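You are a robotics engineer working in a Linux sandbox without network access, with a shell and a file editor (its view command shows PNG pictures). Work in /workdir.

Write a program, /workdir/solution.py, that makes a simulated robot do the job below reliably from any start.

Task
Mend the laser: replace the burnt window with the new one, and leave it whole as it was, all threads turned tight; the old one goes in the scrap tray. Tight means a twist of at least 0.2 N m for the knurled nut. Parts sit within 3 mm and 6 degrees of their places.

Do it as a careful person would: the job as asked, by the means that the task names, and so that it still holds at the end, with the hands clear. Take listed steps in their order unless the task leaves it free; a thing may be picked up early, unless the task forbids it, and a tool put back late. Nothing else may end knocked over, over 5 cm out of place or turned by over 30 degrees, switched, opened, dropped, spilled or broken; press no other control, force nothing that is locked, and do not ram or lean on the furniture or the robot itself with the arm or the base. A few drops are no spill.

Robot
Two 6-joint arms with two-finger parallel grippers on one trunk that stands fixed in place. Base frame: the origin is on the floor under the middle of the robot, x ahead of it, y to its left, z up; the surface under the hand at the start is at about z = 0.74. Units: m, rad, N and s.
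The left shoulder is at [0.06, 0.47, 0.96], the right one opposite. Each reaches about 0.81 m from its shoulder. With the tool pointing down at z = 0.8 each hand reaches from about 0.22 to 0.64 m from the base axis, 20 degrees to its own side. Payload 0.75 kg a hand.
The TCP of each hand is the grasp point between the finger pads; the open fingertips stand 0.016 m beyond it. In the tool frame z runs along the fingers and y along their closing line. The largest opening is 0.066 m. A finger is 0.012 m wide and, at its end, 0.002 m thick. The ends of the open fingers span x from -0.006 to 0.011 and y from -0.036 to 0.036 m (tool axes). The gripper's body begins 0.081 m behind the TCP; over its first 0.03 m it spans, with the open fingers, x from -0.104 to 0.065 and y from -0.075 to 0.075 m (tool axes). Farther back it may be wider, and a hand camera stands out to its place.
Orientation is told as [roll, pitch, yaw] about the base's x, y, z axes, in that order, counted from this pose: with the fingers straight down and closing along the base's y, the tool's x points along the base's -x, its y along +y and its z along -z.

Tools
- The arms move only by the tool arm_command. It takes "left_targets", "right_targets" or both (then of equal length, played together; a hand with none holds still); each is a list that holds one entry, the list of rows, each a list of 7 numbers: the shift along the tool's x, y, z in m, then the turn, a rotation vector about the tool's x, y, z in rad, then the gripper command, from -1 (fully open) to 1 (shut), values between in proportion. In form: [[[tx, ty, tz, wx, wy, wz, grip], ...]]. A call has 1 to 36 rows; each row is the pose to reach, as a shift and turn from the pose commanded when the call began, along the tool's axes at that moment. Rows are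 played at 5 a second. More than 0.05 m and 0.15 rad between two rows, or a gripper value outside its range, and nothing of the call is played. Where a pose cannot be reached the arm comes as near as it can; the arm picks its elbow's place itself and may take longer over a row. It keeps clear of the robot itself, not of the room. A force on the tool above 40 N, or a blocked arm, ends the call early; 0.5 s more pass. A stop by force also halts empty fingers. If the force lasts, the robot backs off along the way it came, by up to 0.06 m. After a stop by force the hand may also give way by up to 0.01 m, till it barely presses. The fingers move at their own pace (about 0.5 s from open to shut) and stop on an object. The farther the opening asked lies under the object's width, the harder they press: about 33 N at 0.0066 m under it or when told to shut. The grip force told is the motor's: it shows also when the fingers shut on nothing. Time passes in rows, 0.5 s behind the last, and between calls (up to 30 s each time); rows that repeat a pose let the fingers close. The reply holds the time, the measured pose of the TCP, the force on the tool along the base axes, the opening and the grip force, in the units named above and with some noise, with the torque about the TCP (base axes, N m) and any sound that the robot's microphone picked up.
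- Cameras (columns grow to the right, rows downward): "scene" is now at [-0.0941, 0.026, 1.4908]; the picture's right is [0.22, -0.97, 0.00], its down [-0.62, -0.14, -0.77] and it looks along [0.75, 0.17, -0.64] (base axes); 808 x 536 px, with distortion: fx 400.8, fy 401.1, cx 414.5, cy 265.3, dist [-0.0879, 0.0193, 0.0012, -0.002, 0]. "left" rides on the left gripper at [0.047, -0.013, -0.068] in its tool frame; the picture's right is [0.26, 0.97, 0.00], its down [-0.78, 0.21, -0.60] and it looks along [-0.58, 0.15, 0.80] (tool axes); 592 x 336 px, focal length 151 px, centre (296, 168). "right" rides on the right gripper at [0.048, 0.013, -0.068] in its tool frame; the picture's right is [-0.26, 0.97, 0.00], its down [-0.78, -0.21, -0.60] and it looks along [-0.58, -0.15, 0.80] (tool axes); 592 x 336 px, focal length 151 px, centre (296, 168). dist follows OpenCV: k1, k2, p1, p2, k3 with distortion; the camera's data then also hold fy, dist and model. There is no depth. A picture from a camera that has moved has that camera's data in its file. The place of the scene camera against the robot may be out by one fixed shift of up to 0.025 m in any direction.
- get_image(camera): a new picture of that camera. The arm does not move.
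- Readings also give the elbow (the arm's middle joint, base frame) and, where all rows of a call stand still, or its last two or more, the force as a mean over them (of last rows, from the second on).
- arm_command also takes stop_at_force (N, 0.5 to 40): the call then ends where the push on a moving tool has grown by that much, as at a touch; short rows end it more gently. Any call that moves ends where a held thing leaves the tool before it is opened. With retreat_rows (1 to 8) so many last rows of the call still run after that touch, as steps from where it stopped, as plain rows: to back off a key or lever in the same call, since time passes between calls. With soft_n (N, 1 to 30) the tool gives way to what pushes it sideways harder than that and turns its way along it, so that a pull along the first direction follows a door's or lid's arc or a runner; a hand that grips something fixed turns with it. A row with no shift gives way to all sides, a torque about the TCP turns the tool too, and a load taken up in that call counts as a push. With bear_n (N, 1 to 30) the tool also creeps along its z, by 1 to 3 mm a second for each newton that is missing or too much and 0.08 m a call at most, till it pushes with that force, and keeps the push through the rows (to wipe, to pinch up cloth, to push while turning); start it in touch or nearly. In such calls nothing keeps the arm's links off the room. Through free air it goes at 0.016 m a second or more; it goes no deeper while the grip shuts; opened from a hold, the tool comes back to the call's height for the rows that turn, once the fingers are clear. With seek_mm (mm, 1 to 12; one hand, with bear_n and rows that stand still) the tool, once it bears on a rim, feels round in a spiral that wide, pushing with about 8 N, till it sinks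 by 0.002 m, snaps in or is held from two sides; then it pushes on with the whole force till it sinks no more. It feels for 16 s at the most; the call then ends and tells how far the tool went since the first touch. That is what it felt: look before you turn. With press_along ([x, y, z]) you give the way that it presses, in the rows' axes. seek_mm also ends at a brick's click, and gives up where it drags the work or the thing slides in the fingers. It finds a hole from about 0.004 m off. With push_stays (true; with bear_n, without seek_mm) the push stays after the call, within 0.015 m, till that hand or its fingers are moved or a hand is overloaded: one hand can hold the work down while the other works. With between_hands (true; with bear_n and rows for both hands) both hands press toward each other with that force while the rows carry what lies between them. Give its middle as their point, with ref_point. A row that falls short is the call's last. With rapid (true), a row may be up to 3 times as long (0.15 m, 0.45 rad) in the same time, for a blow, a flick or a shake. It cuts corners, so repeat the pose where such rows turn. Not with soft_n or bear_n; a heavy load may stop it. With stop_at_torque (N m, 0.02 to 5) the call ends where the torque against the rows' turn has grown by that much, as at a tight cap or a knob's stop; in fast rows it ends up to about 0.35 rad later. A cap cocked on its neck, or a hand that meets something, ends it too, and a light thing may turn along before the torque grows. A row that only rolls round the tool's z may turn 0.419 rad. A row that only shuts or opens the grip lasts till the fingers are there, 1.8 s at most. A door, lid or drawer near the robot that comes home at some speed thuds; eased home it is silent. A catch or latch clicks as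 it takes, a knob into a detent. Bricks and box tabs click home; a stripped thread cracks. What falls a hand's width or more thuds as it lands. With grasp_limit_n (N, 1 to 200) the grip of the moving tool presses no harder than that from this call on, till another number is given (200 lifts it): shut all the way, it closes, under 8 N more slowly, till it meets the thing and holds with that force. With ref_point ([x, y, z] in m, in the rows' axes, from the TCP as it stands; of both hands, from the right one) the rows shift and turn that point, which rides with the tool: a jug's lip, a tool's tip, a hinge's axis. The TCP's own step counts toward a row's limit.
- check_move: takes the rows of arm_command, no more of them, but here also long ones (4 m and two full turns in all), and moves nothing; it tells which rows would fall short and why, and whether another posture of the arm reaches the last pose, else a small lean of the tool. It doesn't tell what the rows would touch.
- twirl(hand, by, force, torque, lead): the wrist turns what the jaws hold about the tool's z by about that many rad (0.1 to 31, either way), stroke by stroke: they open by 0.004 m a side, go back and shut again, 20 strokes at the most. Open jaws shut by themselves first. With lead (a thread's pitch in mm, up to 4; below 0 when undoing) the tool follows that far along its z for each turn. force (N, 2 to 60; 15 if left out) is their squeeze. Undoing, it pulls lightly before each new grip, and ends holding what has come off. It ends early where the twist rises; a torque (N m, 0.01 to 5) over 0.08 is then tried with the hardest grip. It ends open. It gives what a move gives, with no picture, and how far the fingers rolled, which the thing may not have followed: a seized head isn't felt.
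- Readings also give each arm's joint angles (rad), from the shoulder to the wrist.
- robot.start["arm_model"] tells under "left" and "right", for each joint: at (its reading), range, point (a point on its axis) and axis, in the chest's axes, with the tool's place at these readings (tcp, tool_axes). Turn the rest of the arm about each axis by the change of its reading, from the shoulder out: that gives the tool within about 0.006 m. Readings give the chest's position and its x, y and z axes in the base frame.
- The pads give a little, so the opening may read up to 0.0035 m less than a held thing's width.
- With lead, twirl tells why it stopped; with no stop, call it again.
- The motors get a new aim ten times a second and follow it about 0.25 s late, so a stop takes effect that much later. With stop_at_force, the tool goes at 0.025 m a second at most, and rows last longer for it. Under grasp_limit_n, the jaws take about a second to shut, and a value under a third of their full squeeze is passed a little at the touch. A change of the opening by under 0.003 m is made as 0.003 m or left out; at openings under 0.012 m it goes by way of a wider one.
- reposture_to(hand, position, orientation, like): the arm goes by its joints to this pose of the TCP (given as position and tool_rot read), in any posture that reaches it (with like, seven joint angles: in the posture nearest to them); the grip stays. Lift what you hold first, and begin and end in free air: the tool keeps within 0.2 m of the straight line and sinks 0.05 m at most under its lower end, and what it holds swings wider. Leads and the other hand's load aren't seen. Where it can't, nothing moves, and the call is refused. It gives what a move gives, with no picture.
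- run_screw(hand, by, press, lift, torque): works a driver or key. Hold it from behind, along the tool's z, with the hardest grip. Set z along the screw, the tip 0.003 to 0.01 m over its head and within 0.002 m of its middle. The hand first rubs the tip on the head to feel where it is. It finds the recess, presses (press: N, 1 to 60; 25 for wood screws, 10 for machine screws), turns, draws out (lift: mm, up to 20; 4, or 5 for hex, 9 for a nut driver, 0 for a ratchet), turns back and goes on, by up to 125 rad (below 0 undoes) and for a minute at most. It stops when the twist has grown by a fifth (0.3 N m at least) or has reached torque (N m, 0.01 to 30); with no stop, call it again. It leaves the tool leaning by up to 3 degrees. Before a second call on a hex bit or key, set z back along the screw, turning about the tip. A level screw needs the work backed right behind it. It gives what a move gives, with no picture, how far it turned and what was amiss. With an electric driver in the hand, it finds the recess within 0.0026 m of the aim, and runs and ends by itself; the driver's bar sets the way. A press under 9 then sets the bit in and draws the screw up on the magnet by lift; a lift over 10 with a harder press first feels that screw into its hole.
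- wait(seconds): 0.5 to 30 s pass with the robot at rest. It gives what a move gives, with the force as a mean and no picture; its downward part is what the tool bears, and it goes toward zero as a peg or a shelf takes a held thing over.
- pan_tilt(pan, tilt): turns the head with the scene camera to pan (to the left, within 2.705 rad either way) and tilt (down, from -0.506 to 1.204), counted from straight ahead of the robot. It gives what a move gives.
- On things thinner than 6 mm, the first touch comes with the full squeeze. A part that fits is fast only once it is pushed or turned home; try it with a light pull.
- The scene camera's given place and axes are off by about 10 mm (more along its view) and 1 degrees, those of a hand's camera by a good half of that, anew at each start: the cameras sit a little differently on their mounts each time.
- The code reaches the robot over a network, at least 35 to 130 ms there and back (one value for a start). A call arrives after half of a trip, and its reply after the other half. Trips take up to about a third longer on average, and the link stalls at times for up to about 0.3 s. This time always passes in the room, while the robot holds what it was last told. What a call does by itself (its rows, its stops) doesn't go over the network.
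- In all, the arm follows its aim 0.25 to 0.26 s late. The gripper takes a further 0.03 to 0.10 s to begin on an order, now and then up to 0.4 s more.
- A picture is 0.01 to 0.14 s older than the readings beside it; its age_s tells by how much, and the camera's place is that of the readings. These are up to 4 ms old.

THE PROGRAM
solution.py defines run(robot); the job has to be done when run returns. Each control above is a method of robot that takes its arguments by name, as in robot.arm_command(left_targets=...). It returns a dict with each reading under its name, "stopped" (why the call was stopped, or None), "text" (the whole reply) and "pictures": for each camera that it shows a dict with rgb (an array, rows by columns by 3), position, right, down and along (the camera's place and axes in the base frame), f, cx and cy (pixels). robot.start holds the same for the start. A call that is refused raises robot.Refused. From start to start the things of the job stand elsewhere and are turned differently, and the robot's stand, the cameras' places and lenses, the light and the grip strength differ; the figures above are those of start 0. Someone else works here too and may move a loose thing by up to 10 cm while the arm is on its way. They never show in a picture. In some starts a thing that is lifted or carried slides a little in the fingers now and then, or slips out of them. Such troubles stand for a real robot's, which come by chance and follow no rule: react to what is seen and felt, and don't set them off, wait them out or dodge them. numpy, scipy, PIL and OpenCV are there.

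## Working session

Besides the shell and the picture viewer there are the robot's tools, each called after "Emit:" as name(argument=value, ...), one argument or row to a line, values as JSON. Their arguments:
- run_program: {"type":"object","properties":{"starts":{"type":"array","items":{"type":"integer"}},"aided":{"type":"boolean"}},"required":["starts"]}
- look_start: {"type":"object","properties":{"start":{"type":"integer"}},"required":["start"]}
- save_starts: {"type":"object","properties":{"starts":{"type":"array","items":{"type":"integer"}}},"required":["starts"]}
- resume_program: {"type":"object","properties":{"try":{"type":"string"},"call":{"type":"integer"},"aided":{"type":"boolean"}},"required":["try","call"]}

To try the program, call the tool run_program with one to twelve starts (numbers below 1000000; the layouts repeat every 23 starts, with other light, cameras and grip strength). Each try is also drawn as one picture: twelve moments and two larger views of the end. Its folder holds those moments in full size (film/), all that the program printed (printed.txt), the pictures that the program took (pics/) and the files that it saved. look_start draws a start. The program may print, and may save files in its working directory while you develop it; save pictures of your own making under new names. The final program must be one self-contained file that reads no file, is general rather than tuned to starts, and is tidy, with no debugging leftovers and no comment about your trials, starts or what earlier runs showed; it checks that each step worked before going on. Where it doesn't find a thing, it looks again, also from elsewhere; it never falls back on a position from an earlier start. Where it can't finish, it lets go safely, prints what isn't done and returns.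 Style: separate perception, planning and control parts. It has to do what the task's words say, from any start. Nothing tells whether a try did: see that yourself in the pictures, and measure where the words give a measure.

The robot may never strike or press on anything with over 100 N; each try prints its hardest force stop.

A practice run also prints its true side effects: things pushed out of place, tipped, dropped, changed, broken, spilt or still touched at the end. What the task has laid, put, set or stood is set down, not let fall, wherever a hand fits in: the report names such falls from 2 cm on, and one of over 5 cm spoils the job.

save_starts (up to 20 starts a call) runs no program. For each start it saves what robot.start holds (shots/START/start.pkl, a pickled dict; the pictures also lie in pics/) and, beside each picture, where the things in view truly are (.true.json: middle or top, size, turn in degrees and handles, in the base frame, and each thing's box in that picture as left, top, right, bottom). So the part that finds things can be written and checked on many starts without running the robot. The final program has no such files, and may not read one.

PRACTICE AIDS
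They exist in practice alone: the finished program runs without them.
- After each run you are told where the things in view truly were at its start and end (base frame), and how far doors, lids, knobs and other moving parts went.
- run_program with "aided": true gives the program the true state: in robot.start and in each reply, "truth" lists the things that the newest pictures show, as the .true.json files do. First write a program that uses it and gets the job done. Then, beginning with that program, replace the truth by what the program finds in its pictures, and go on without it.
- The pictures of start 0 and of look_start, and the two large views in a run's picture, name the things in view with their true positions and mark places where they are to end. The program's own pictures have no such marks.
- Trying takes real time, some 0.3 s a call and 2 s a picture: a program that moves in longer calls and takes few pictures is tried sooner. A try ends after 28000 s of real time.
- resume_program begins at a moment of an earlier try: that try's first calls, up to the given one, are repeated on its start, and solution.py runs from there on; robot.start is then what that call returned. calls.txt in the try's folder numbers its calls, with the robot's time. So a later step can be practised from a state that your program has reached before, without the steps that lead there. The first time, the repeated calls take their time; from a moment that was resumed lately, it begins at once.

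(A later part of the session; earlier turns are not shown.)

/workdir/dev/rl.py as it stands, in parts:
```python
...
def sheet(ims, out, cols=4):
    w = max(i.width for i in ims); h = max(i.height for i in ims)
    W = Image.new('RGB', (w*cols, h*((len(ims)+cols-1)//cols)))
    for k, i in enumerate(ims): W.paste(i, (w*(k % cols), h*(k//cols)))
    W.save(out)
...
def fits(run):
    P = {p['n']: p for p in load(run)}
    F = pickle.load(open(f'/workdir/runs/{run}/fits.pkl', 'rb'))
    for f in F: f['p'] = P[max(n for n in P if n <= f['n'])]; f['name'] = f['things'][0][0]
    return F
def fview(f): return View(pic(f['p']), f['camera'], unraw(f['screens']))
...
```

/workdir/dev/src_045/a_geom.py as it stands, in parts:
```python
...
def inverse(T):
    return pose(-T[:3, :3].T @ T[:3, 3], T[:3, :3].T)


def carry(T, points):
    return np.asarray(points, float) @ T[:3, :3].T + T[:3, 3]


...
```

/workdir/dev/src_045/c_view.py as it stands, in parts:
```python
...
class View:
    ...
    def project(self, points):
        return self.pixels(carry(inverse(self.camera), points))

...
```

View /tmp/a.png

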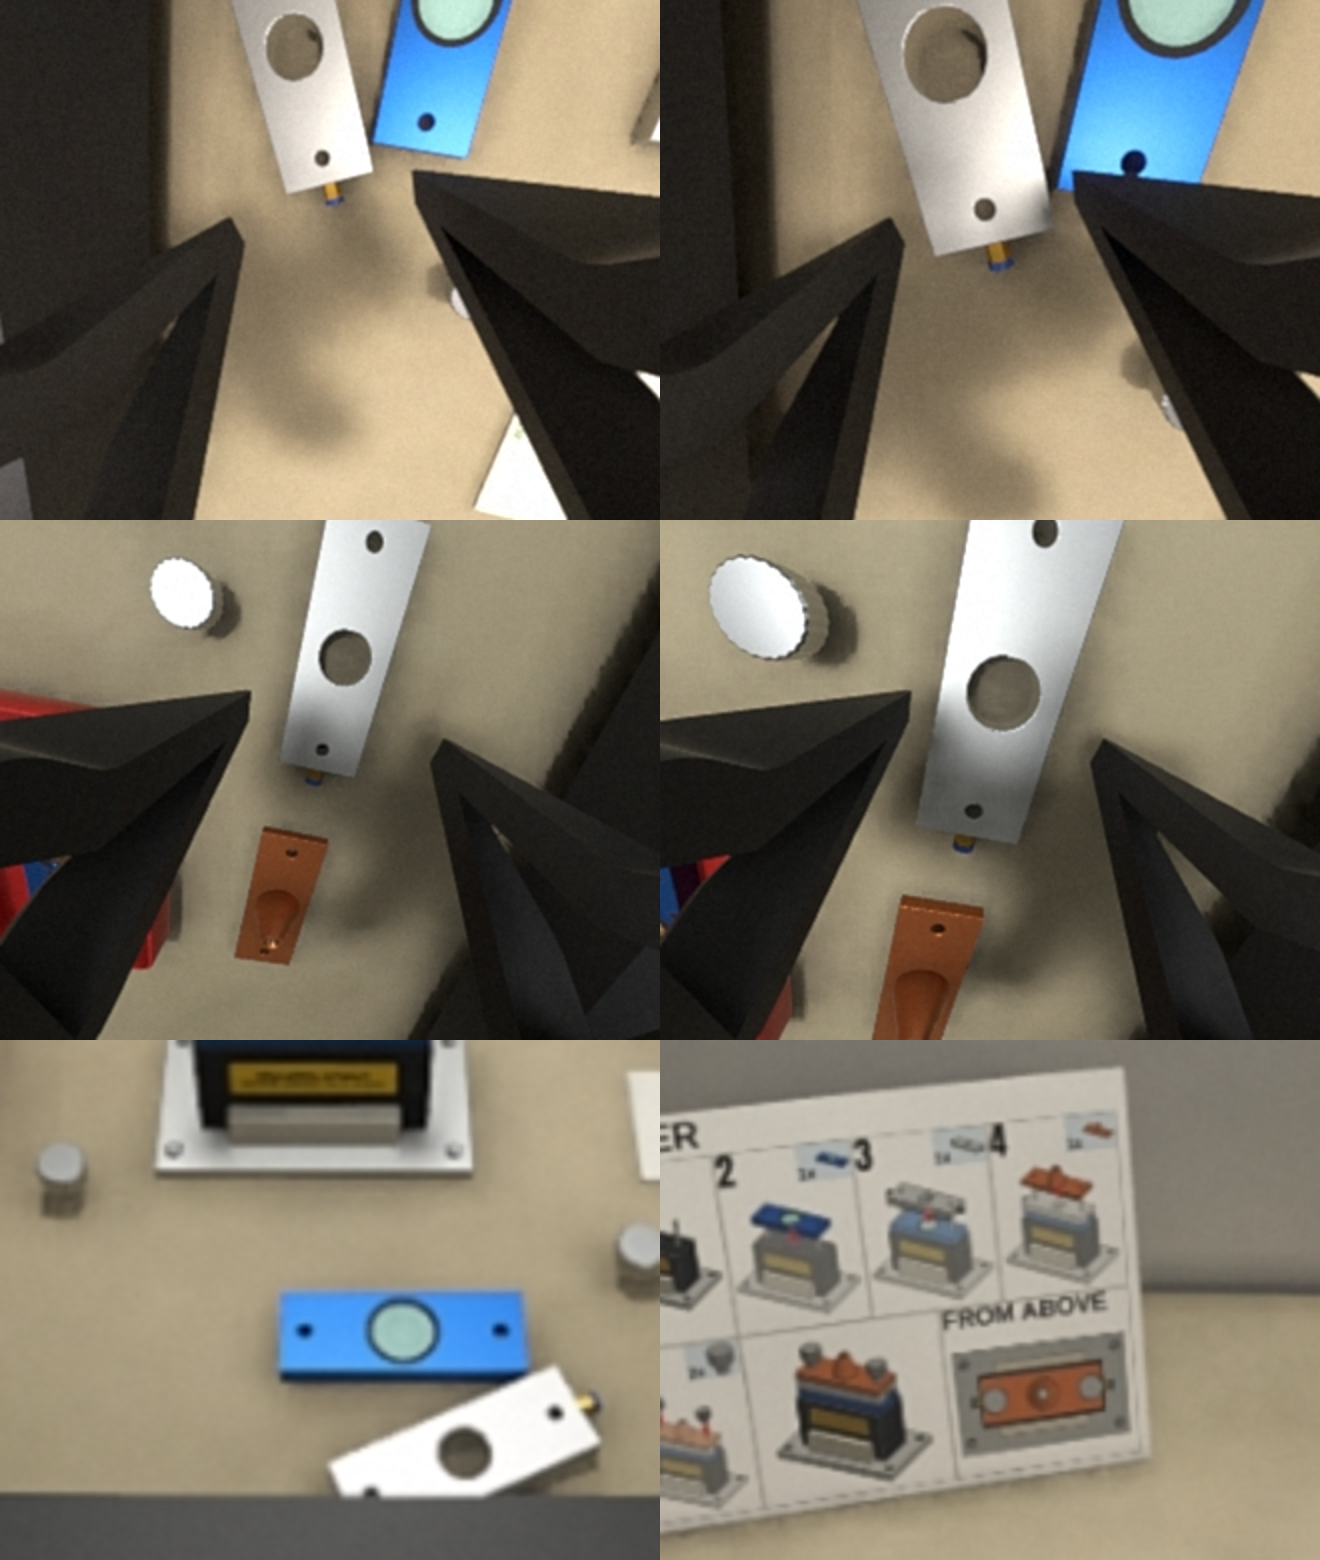

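```bash
cd /workdir; cat > /tmp/v.py <<'EOF'
exec(open('/workdir/dev/rl.py').read())
F=fits('045_start118')
ims=[]
def line(v,im,a,b,col):
    d=ImageDraw.Draw(im); pts=np.linspace(a,b,80); loc=carry(inverse(v.camera),pts); pts=pts[loc[:,2]>0.02]
    for x,y in (v.project(pts)+.5)*1.5: d.ellipse((x-1,y-1,x+1,y+1),fill=col)
for n in (357,393,397,399):
    f=[f for f in F if f['n']==n][0]; v=fview(f)
    im=Image.fromarray(np.uint8(255*(v.rgb/255.)**0.55)); im=im.resize((int(im.width*1.5),int(im.height*1.5)),Image.BICUBIC)
    for x,z,c in ((.16,.74,(0,255,0)),(.16,.91,(255,0,0)),(.18,.74,(0,255,255)),(.18,.86,(255,255,0))):
        line(v,im,(x,-.6,z),(x,.6,z),c)
    ims.append(im if n!=357 else im.crop((160,290,1048,794)))
sheet(ims,'/tmp/a.png',2)
EOF
python3 /tmp/v.py
```

```text
(no output)
```

View /tmp/a.png

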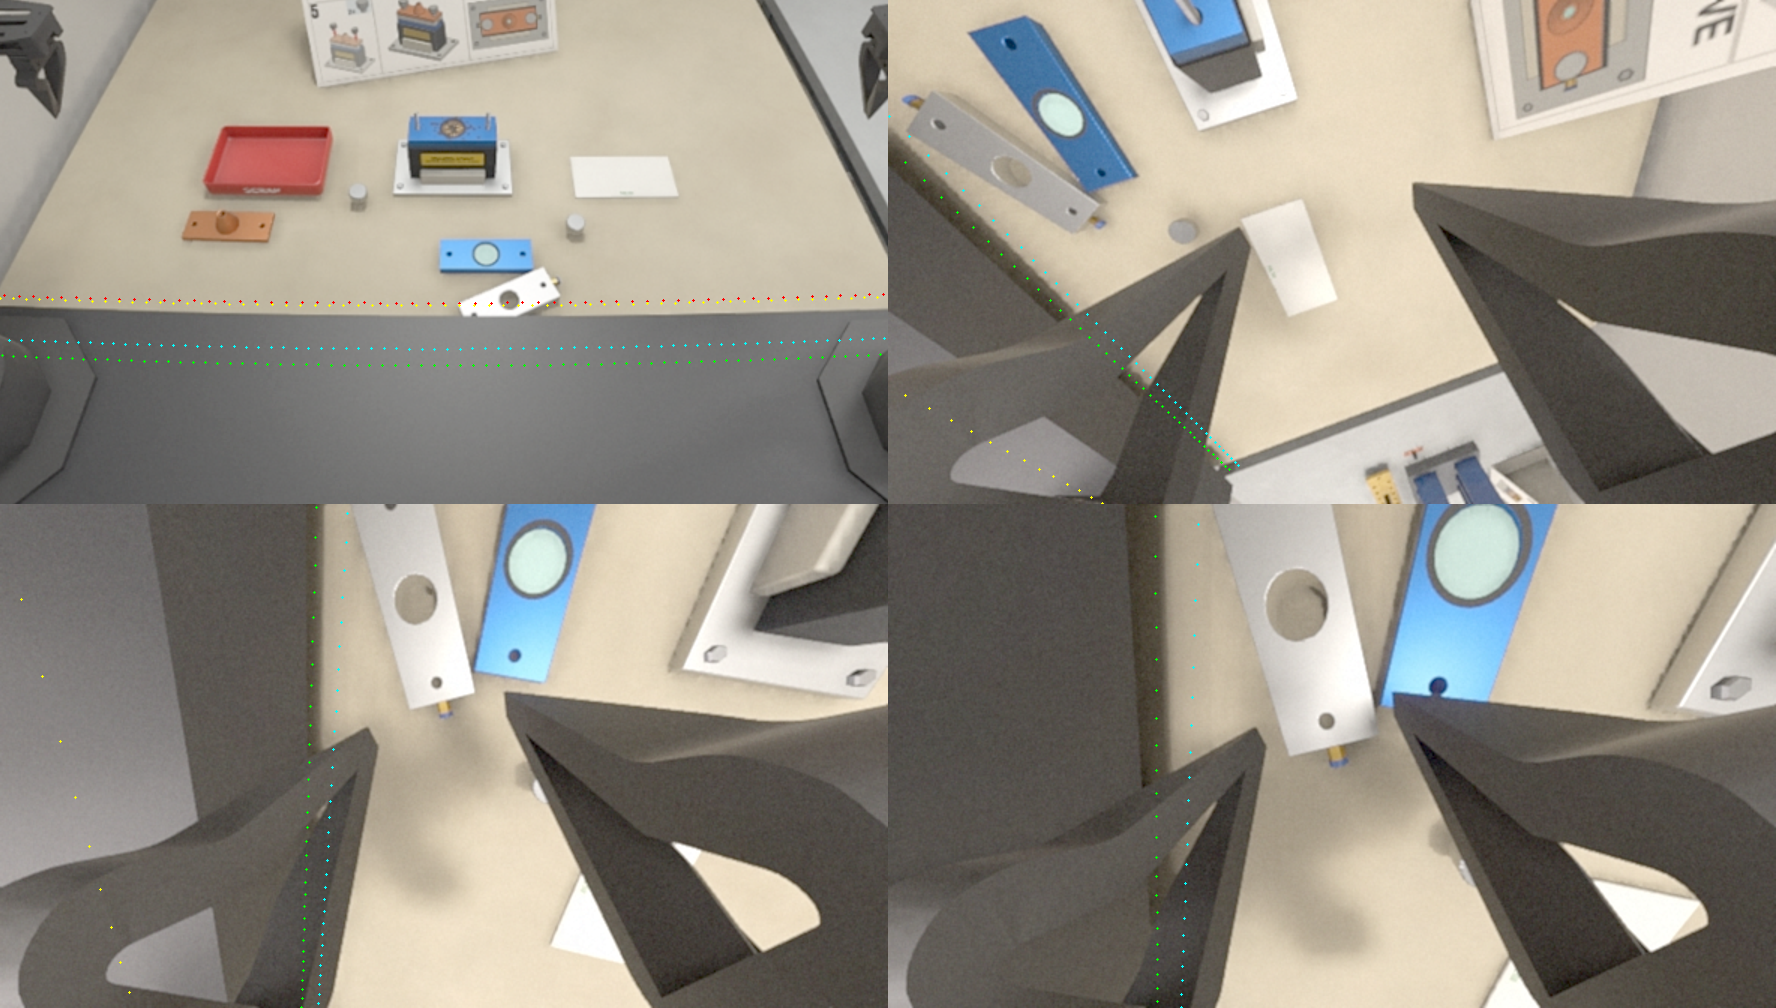

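```bash
cd /workdir; ls; wc -l dev/src/*.py
```

```text
__pycache__
dev
pics
runs
shots
solution.py
start0
surv
  243 dev/src/a_geom.py
  145 dev/src/b_model.py
  210 dev/src/c_view.py
  189 dev/src/d_survey.py
  133 dev/src/e_chain.py
  247 dev/src/e_plan.py
  200 dev/src/f_arm.py
  468 dev/src/g_hand.py
  268 dev/src/h_job.py
 2103 total
```

```bash
cd /workdir; cat dev/src/a_geom.py dev/src/b_model.py
```

```text
"""Replaces the burnt window of the laser.

The nuts, the nozzle and the air jet block come off and are parked on the
table, the burnt window goes into the scrap tray, and the laser is put together
again on the new window. The file holds, in this order: geometry, the shapes of
the things, perception, planning, control and the job itself.
"""

import itertools
from collections import namedtuple
from contextlib import suppress
from functools import lru_cache

import cv2
import numpy as np
from scipy.spatial import ConvexHull
from scipy.spatial.transform import Rotation

MM = 0.001
DEG = np.pi / 180
UP = np.array([0.0, 0.0, 1.0])
TOOL_DOWN = np.diag([-1.0, 1.0, -1.0])
HALF_TURN = np.diag([-1.0, -1.0, 1.0, 1.0])


class Trouble(Exception):
    """A step did not work out."""


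class Blocked(Trouble):
    """An arm was stopped on its way."""


class Slipped(Trouble):
    """The held thing has left the fingers."""


# ======================================================================
# Geometry
# ======================================================================

def turn(vector):
    return Rotation.from_rotvec(vector).as_matrix()


def turn_of(matrix):
    return Rotation.from_matrix(matrix).as_rotvec()


def pose(place=(0, 0, 0), axes=np.eye(3)):
    out = np.eye(4)
    out[:3, :3], out[:3, 3] = axes, place
    return out


def level_pose(place, yaw=0.0):
    return pose(place, turn(UP * yaw))


def inverse(T):
    return pose(-T[:3, :3].T @ T[:3, 3], T[:3, :3].T)


def carry(T, points):
    return np.asarray(points, float) @ T[:3, :3].T + T[:3, 3]


def shifted(T, by):
    return pose(T[:3, 3] + by, T[:3, :3])


def backed(T, by):
    """A tool's pose drawn back along its own axis."""
    return shifted(T, -by * T[:3, 2])


def gap(T, goal):
    """The shift and the turn that lead from one pose to another."""
    return goal[:3, 3] - T[:3, 3], turn_of(goal[:3, :3] @ T[:3, :3].T)


def nearest_turn(matrix):
    u, _, v = np.linalg.svd(matrix)
    return u @ v


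def yaw_of(T):
    return np.arctan2(T[1, 0], T[0, 0])


def tilt_of(T):
    return np.arccos(np.clip(T[2, 2], -1, 1))


def unit(vector):
    return np.asarray(vector, float) / max(np.linalg.norm(vector), 1e-12)


def wrap(angle, period=2 * np.pi):
    return (angle + period / 2) % period - period / 2


def ramp(value, start, end):
    return np.clip((value - start) / (end - start), 0, 1)


def grid(*axes):
    return np.array(list(itertools.product(*axes)), float)


def apart(T, other):
    """The level distance between two poses."""
    return np.linalg.norm(T[:2, 3] - other[:2, 3])


def line_marks(start, end, count):
    """Points along a straight edge, with their tangents."""
    start, end = np.array(start, float), np.array(end, float)
    share = (np.arange(count) + 0.5) / count
    return start + share[:, None] * (end - start), np.tile(unit(end - start), (count, 1))


def ring_marks(centre, radius, count):
    """Points around a level circle, with their tangents."""
    angle = (np.arange(count) + 0.5) * 2 * np.pi / count
    cos, sin = np.cos(angle), np.sin(angle)
    return np.array(centre) + radius * np.c_[cos, sin, 0 * cos], np.c_[-sin, cos, 0 * cos]


class Hull:
    """A convex solid that hides what lies behind it; margin swells it."""

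    def __init__(self, corners, margin):
        self.corners = corners
        self.planes = np.unique(ConvexHull(corners).equations.round(7), axis=0)
        self.planes[:, 3] -= margin

    def marks(self, eye):
        return []

    def swollen(self, margin):
        return Hull(self.corners, margin)

    def clearance(self, points):
        return (points @ self.planes[:, :3].T + self.planes[:, 3]).max(axis=1).min()

    def hides(self, eye, points):
        rate = (points - eye) @ self.planes[:, :3].T
        rate = np.where(abs(rate) < 1e-12, 1e-12, rate)
        cut = -(self.planes[:, :3] @ eye + self.planes[:, 3]) / rate
        enter = np.where(rate < 0, cut, 0).max(axis=1)
        leave = np.where(rate > 0, cut, 1).min(axis=1)
        return np.maximum(enter, 0) < np.minimum(leave, 1)


class Box(Hull):
    """A box about the z axis, with so many marks on its x, y and z edges."""

    def __init__(self, half_x, half_y, low, high, counts=(12, 26, 3)):
        corners = grid((-half_x, half_x), (-half_y, half_y), (low, high))
        super().__init__(corners, -0.3 * MM)
        self.edges = [line_marks(corners[i], corners[i + bit], count)
                      for bit, count in zip((4, 2, 1), counts) for i in range(8)
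                      if count and not i & bit]

    def marks(self, eye):
        return self.edges


class Cone:
    """An upright cylinder or cut cone, with so many marks on its lower rim, upper rim and flanks."""

    def __init__(self, centre, low, high, radius, top_radius=None, counts=(28, 28, 6)):
        self.centre, self.low, self.high = np.array(centre, float), low, high
        self.radius, self.top_radius = radius, top_radius or radius
        self.slope = (self.top_radius - radius) / (high - low)
        self.counts = counts

    def swollen(self, margin):
        return Cone(self.centre, self.low - margin, self.high + margin, self.radius + margin, self.top_radius + margin)

    def marks(self, eye):
        out = [ring_marks((*self.centre, self.low), self.radius, self.counts[0]),
               ring_marks((*self.centre, self.high), self.top_radius, self.counts[1])]
        away = eye[:2] - self.centre
        cos = (self.radius + self.slope * (eye[2] - self.low)) / max(np.linalg.norm(away), 1e-6)
        if abs(cos) < 1:
            for angle in np.arctan2(away[1], away[0]) + np.arccos(cos) * np.array([-1, 1]):
                way = np.array([np.cos(angle), np.sin(angle)])
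                out.append(line_marks((*self.centre + self.radius * way, self.low),
                                      (*self.centre + self.top_radius * way, self.high),
                                      self.counts[2]))
        return out

    def hides(self, eye, points):
        skin = 0.3 * MM
        ray = points - eye
        rise = np.where(abs(ray[:, 2]) < 1e-9, 1e-9, ray[:, 2])
        ends = np.sort(np.clip((np.array([[self.low + skin], [self.high - skin]]) - eye[2]) / rise, 0, 1), 0)
        radius = self.radius - skin + self.slope * (eye[2] - self.low)
        away = eye[:2] - self.centre
        a = (ray[:, :2] ** 2).sum(axis=1) - (self.slope * rise) ** 2
        b = ray[:, :2] @ away - radius * self.slope * rise
        at = np.vstack([ends, np.clip(-b / np.maximum(a, 1e-12), *ends)])
        inside = (a * at ** 2 + 2 * b * at + away @ away - radius ** 2).min(axis=0) < 0
        return inside & (ends[1] > ends[0])


class Drawing:
    """Edges on a surface: holes, labels."""

    def __init__(self, *edges):
        self.edges = list(edges)

    def marks(self, eye):
        return self.edges

    def swollen(self, margin):
        return self

    def hides(self, eye, points):
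        return np.zeros(len(points), bool)


def swollen(things, margin):
    return [([solid.swollen(margin) for solid in shape], T) for shape, T in things]


def hidden(things, eye, points):
    """Which points lie behind one of the (shape, pose) pairs."""
    clear = np.ones(len(points), bool)
    for shape, T in things:
        back = inverse(T)
        for solid in shape:
            clear[clear] = ~solid.hides(carry(back, eye), carry(back, points[clear]))
    return ~clear


def clearance(things, points):
    """About how far the points keep from the hulls of (shape, pose) pairs."""
    return min(solid.clearance(carry(inverse(T), points)) for shape, T in things for solid in shape)


# ======================================================================
# What the things look like. Each has its origin in the middle of its
# underside, z up and y along its length.
# ======================================================================

TABLE_Z = 0.74
STUD_Y, STUD_TOP = 48 * MM, 126 * MM
THREAD_START = 121 * MM
BODY_TOP, LASER_TOP = 80 * MM, 147 * MM
PLATE_X, PLATE_Y = 22 * MM, 60 * MM
NUT_NECK, NUT_HEIGHT, NUT_RADIUS = 13 * MM, 25.6 * MM, 12.7 * MM
BASE_HALF = (49.2 * MM, 84.2 * MM)
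TRAY_FLOOR = 4 * MM


def plate_shape(thickness, *extras):
    holes = [ring_marks((0, y, thickness), 4 * MM, 10) for y in (-STUD_Y, STUD_Y)]
    return [Box(PLATE_X, PLATE_Y, 0, thickness), Drawing(*holes), *extras]


def body_shape():
    label = np.array([(-25.5, -43.4, 43.4), (-25.5, 43.4, 43.4), (-25.5, 43.4, 69.8), (-25.5, -43.4, 69.8)]) * MM
    shape = [Box(*BASE_HALF, 0, 9.6 * MM, (24, 36, 0)),
             Box(25.4 * MM, 60.3 * MM, 9.6 * MM, BODY_TOP, (12, 26, 12)),
             Box(35.3 * MM, 44.4 * MM, 9.6 * MM, 35.6 * MM, (14, 14, 3)),
             Drawing(*[line_marks(label[i - 1], label[i], (5, 20)[i % 2]) for i in range(4)])]
    shape += [Cone((x * 38.2 * MM, y * 75 * MM), 9.6 * MM, 14.8 * MM, 4.2 * MM, counts=(8, 8, 1))
              for x in (-1, 1) for y in (-1, 1)]
    for y in (-STUD_Y, STUD_Y):
        shape += [Cone((0, y), BODY_TOP, STUD_TOP - 1.5 * MM, 3 * MM, counts=(6, 6, 10)),
                  Cone((0, y), STUD_TOP - 1.5 * MM, STUD_TOP, 3 * MM, 1.8 * MM, counts=(6, 6, 1))]
    return shape


BODY = body_shape()
STUD_END = [Cone((0, 0), 0, 9.5 * MM, 3 * MM, counts=(10, 10, 8)),
            Cone((0, 0), 9.5 * MM, 11 * MM, 3 * MM, 1.8 * MM, counts=(1, 14, 1))]
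BODY_BULK = BODY[:3] + [Box(4 * MM, STUD_Y + 4 * MM, BODY_TOP, STUD_TOP)]


# How well colours match; they come as redness, blueness and brightness against the table.
def red(colours):
    return ramp(colours[..., 0] + colours[..., 1], 0.4, 0.7) * ramp(colours[..., 0], 0.3, 0.5)


def copper(colours):
    return ramp(colours[..., 0], 0.1, 0.25) * ramp(colours[..., 1], -0.03, -0.15)


def blue(colours):
    return ramp(colours[..., 1] - colours[..., 0], 0.45, 0.8)


def glassy(colours):
    return ramp(colours[..., 0], -0.15, -0.22)


def grey(colours):
    steel = ramp(colours[..., 1] - colours[..., 0], 0.08, 0.17) * ramp(colours[..., 2], -1.4, -0.9)
    return steel * (1 - blue(colours)) * (1 - glassy(colours))


def bare(colours):
    return (abs(colours[..., 0]) < 0.09) & (abs(colours[..., 1]) < 0.09)


# bulk: hulls that enclose it; half: half the outline; level: the height at which its colour is looked
# for; width: what the fingers read on it; tips: how far over its underside the fingertips hold it.
Kind = namedtuple("Kind", "shape bulk colour half height level mass width tips")
NUT = Kind([Cone((0, 0), 0, NUT_NECK, 6.7 * MM, counts=(20, 1, 4)),
            Cone((0, 0), NUT_NECK, 24.9 * MM, NUT_RADIUS, counts=(24, 40, 4)),
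            Cone((0, 0), 24.9 * MM, NUT_HEIGHT, NUT_RADIUS, 12 * MM, counts=(1, 40, 1))],
           [Box(NUT_RADIUS, NUT_RADIUS, 0, NUT_HEIGHT)],
           grey, (NUT_RADIUS, NUT_RADIUS), NUT_HEIGHT, 19 * MM, 0.05, 24.3 * MM, 12 * MM)
NOZZLE = Kind(plate_shape(7.2 * MM, Cone((0, 0), 7.2 * MM, 35.2 * MM, 16 * MM, 6.7 * MM)),
              [Box(PLATE_X, PLATE_Y, 0, 7.2 * MM), Box(16 * MM, 16 * MM, 0, 35.2 * MM)],
              copper, (PLATE_X, PLATE_Y), 35.2 * MM, 5 * MM, 0.5, 43.5 * MM, 2.5 * MM)
BLOCK = Kind(plate_shape(14.8 * MM),
             [Box(PLATE_X, PLATE_Y + 11 * MM, 0, 14.8 * MM)],
             grey, (PLATE_X, PLATE_Y), 14.8 * MM, 8 * MM, 0.25, 43.5 * MM, 4.5 * MM)
WINDOW = Kind(plate_shape(13 * MM, Drawing(ring_marks((0, 0, 13 * MM), 14.5 * MM, 16))),
              [Box(PLATE_X, PLATE_Y, 0, 13 * MM)],
              blue, (PLATE_X, PLATE_Y), 13 * MM, 7 * MM, 0.2, 43.5 * MM, 5 * MM)
TRAY = Kind([Box(57 * MM, 87 * MM, 0, 30 * MM, (20, 30, 0))],
            [Hull(grid(xs, ys, (0, 30)) * MM, 0) for side in (-1, 1)
             for xs, ys in (((50 * side, 57 * side), (-87, 87)), ((-57, 57), (80 * side, 87 * side)))],
            red, (57 * MM, 87 * MM), 30 * MM, 15 * MM, 0, 0, 0)
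NUT_CORNERS = np.vstack([ring_marks((0, 0, z), radius, 24)[0] for z, radius in
                         ((0, 6.7 * MM), (NUT_NECK, NUT_RADIUS), (NUT_HEIGHT, NUT_RADIUS))])


def thickness(kind):
    return kind.shape[0].corners[:, 2].max()


def lowest(kind, T):
    """The height of the lowest point of a part."""
    return carry(T, kind.shape[0].corners if kind is not NUT else NUT_CORNERS)[:, 2].min()


def resting(kind, spin):
    """The pose of a part that is turned by spin and rests on z = 0, its middle over the origin."""
    T = pose(axes=turn(spin))
    return shifted(T, (*-kind.level * T[:2, 2], -lowest(kind, T)))


# A finger in the tool frame, y counted outward from its pad: the two corners
# of its end, then points on its far edge and on its back.
FINGER = np.array([(8.3, 0.5, 16.5), (-1.3, 0.1, 15.3), (-25.6, 6.7, -51.8), (18.7, 25.8, -37.9)]) * MM
FINGER_BLADE = np.vstack([FINGER, np.array([(18.7, 2, -37.9), (-25.6, 30, -51.8)]) * MM])
FINGER_ROOT = np.array([(x, y, z) for y in (3, 31) for x, z in
                        ((16, -30), (25, -36), (25, -50), (5, -85), (-30, -85), (-27, -52))]) * MM
FINGERTIP = np.array([3.5, 0, 16]) * MM
# The near face of the gripper's body: its rail, the bracket that crosses it, and the camera.
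LENS = np.array([47, 0, -68]) * MM
PALM = np.vstack([grid(np.linspace(-28, 28, 7), np.linspace(-75, 75, 19), [-81]) * MM,
                  grid(np.linspace(-104, 65, 22), np.linspace(-28, 28, 7), [-81]) * MM,
                  grid((-10, 10), (-25, 0, 25), [0]) * MM + LENS])


def finger_shape(opening):
    return [Hull((part + (0, opening / 2, 0)) * (1, side, 1), 1.2 * MM)
            for part in (FINGER_BLADE, FINGER_ROOT) for side in (-1, 1)]


@lru_cache(maxsize=None)
def finger_points(opening):
    """Points spread over both fingers."""
    pairs = np.array([pair for part in (FINGER_BLADE, FINGER_ROOT) for pair in itertools.combinations(part, 2)])
    points = np.vstack([pairs[:, 0] + share * (pairs[:, 1] - pairs[:, 0]) for share in np.linspace(0, 1, 6)])
    return np.vstack([(points + (0, opening / 2, 0)) * (1, side, 1) for side in (-1, 1)])


def finger_marks(opening):
    """Marks on the fingers' outline; the tangents run with the dark side on one hand."""
    edges = []
    for side in (-1, 1):
        corner = (FINGER + (0, opening / 2, 0)) * (1, side, 1)
        for i, j, count, begin, end in ((0, 1, 5, 0.2, 0.8), (1, 2, 24, 0.04, 0.9), (3, 0, 16, 0.3, 0.95)):
            run = corner[j] - corner[i]
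            points, tangents = line_marks(corner[i] + begin * run, corner[i] + end * run, count)
            edges.append((points, tangents * side))
    return [np.vstack(part) for part in zip(*edges)]
```

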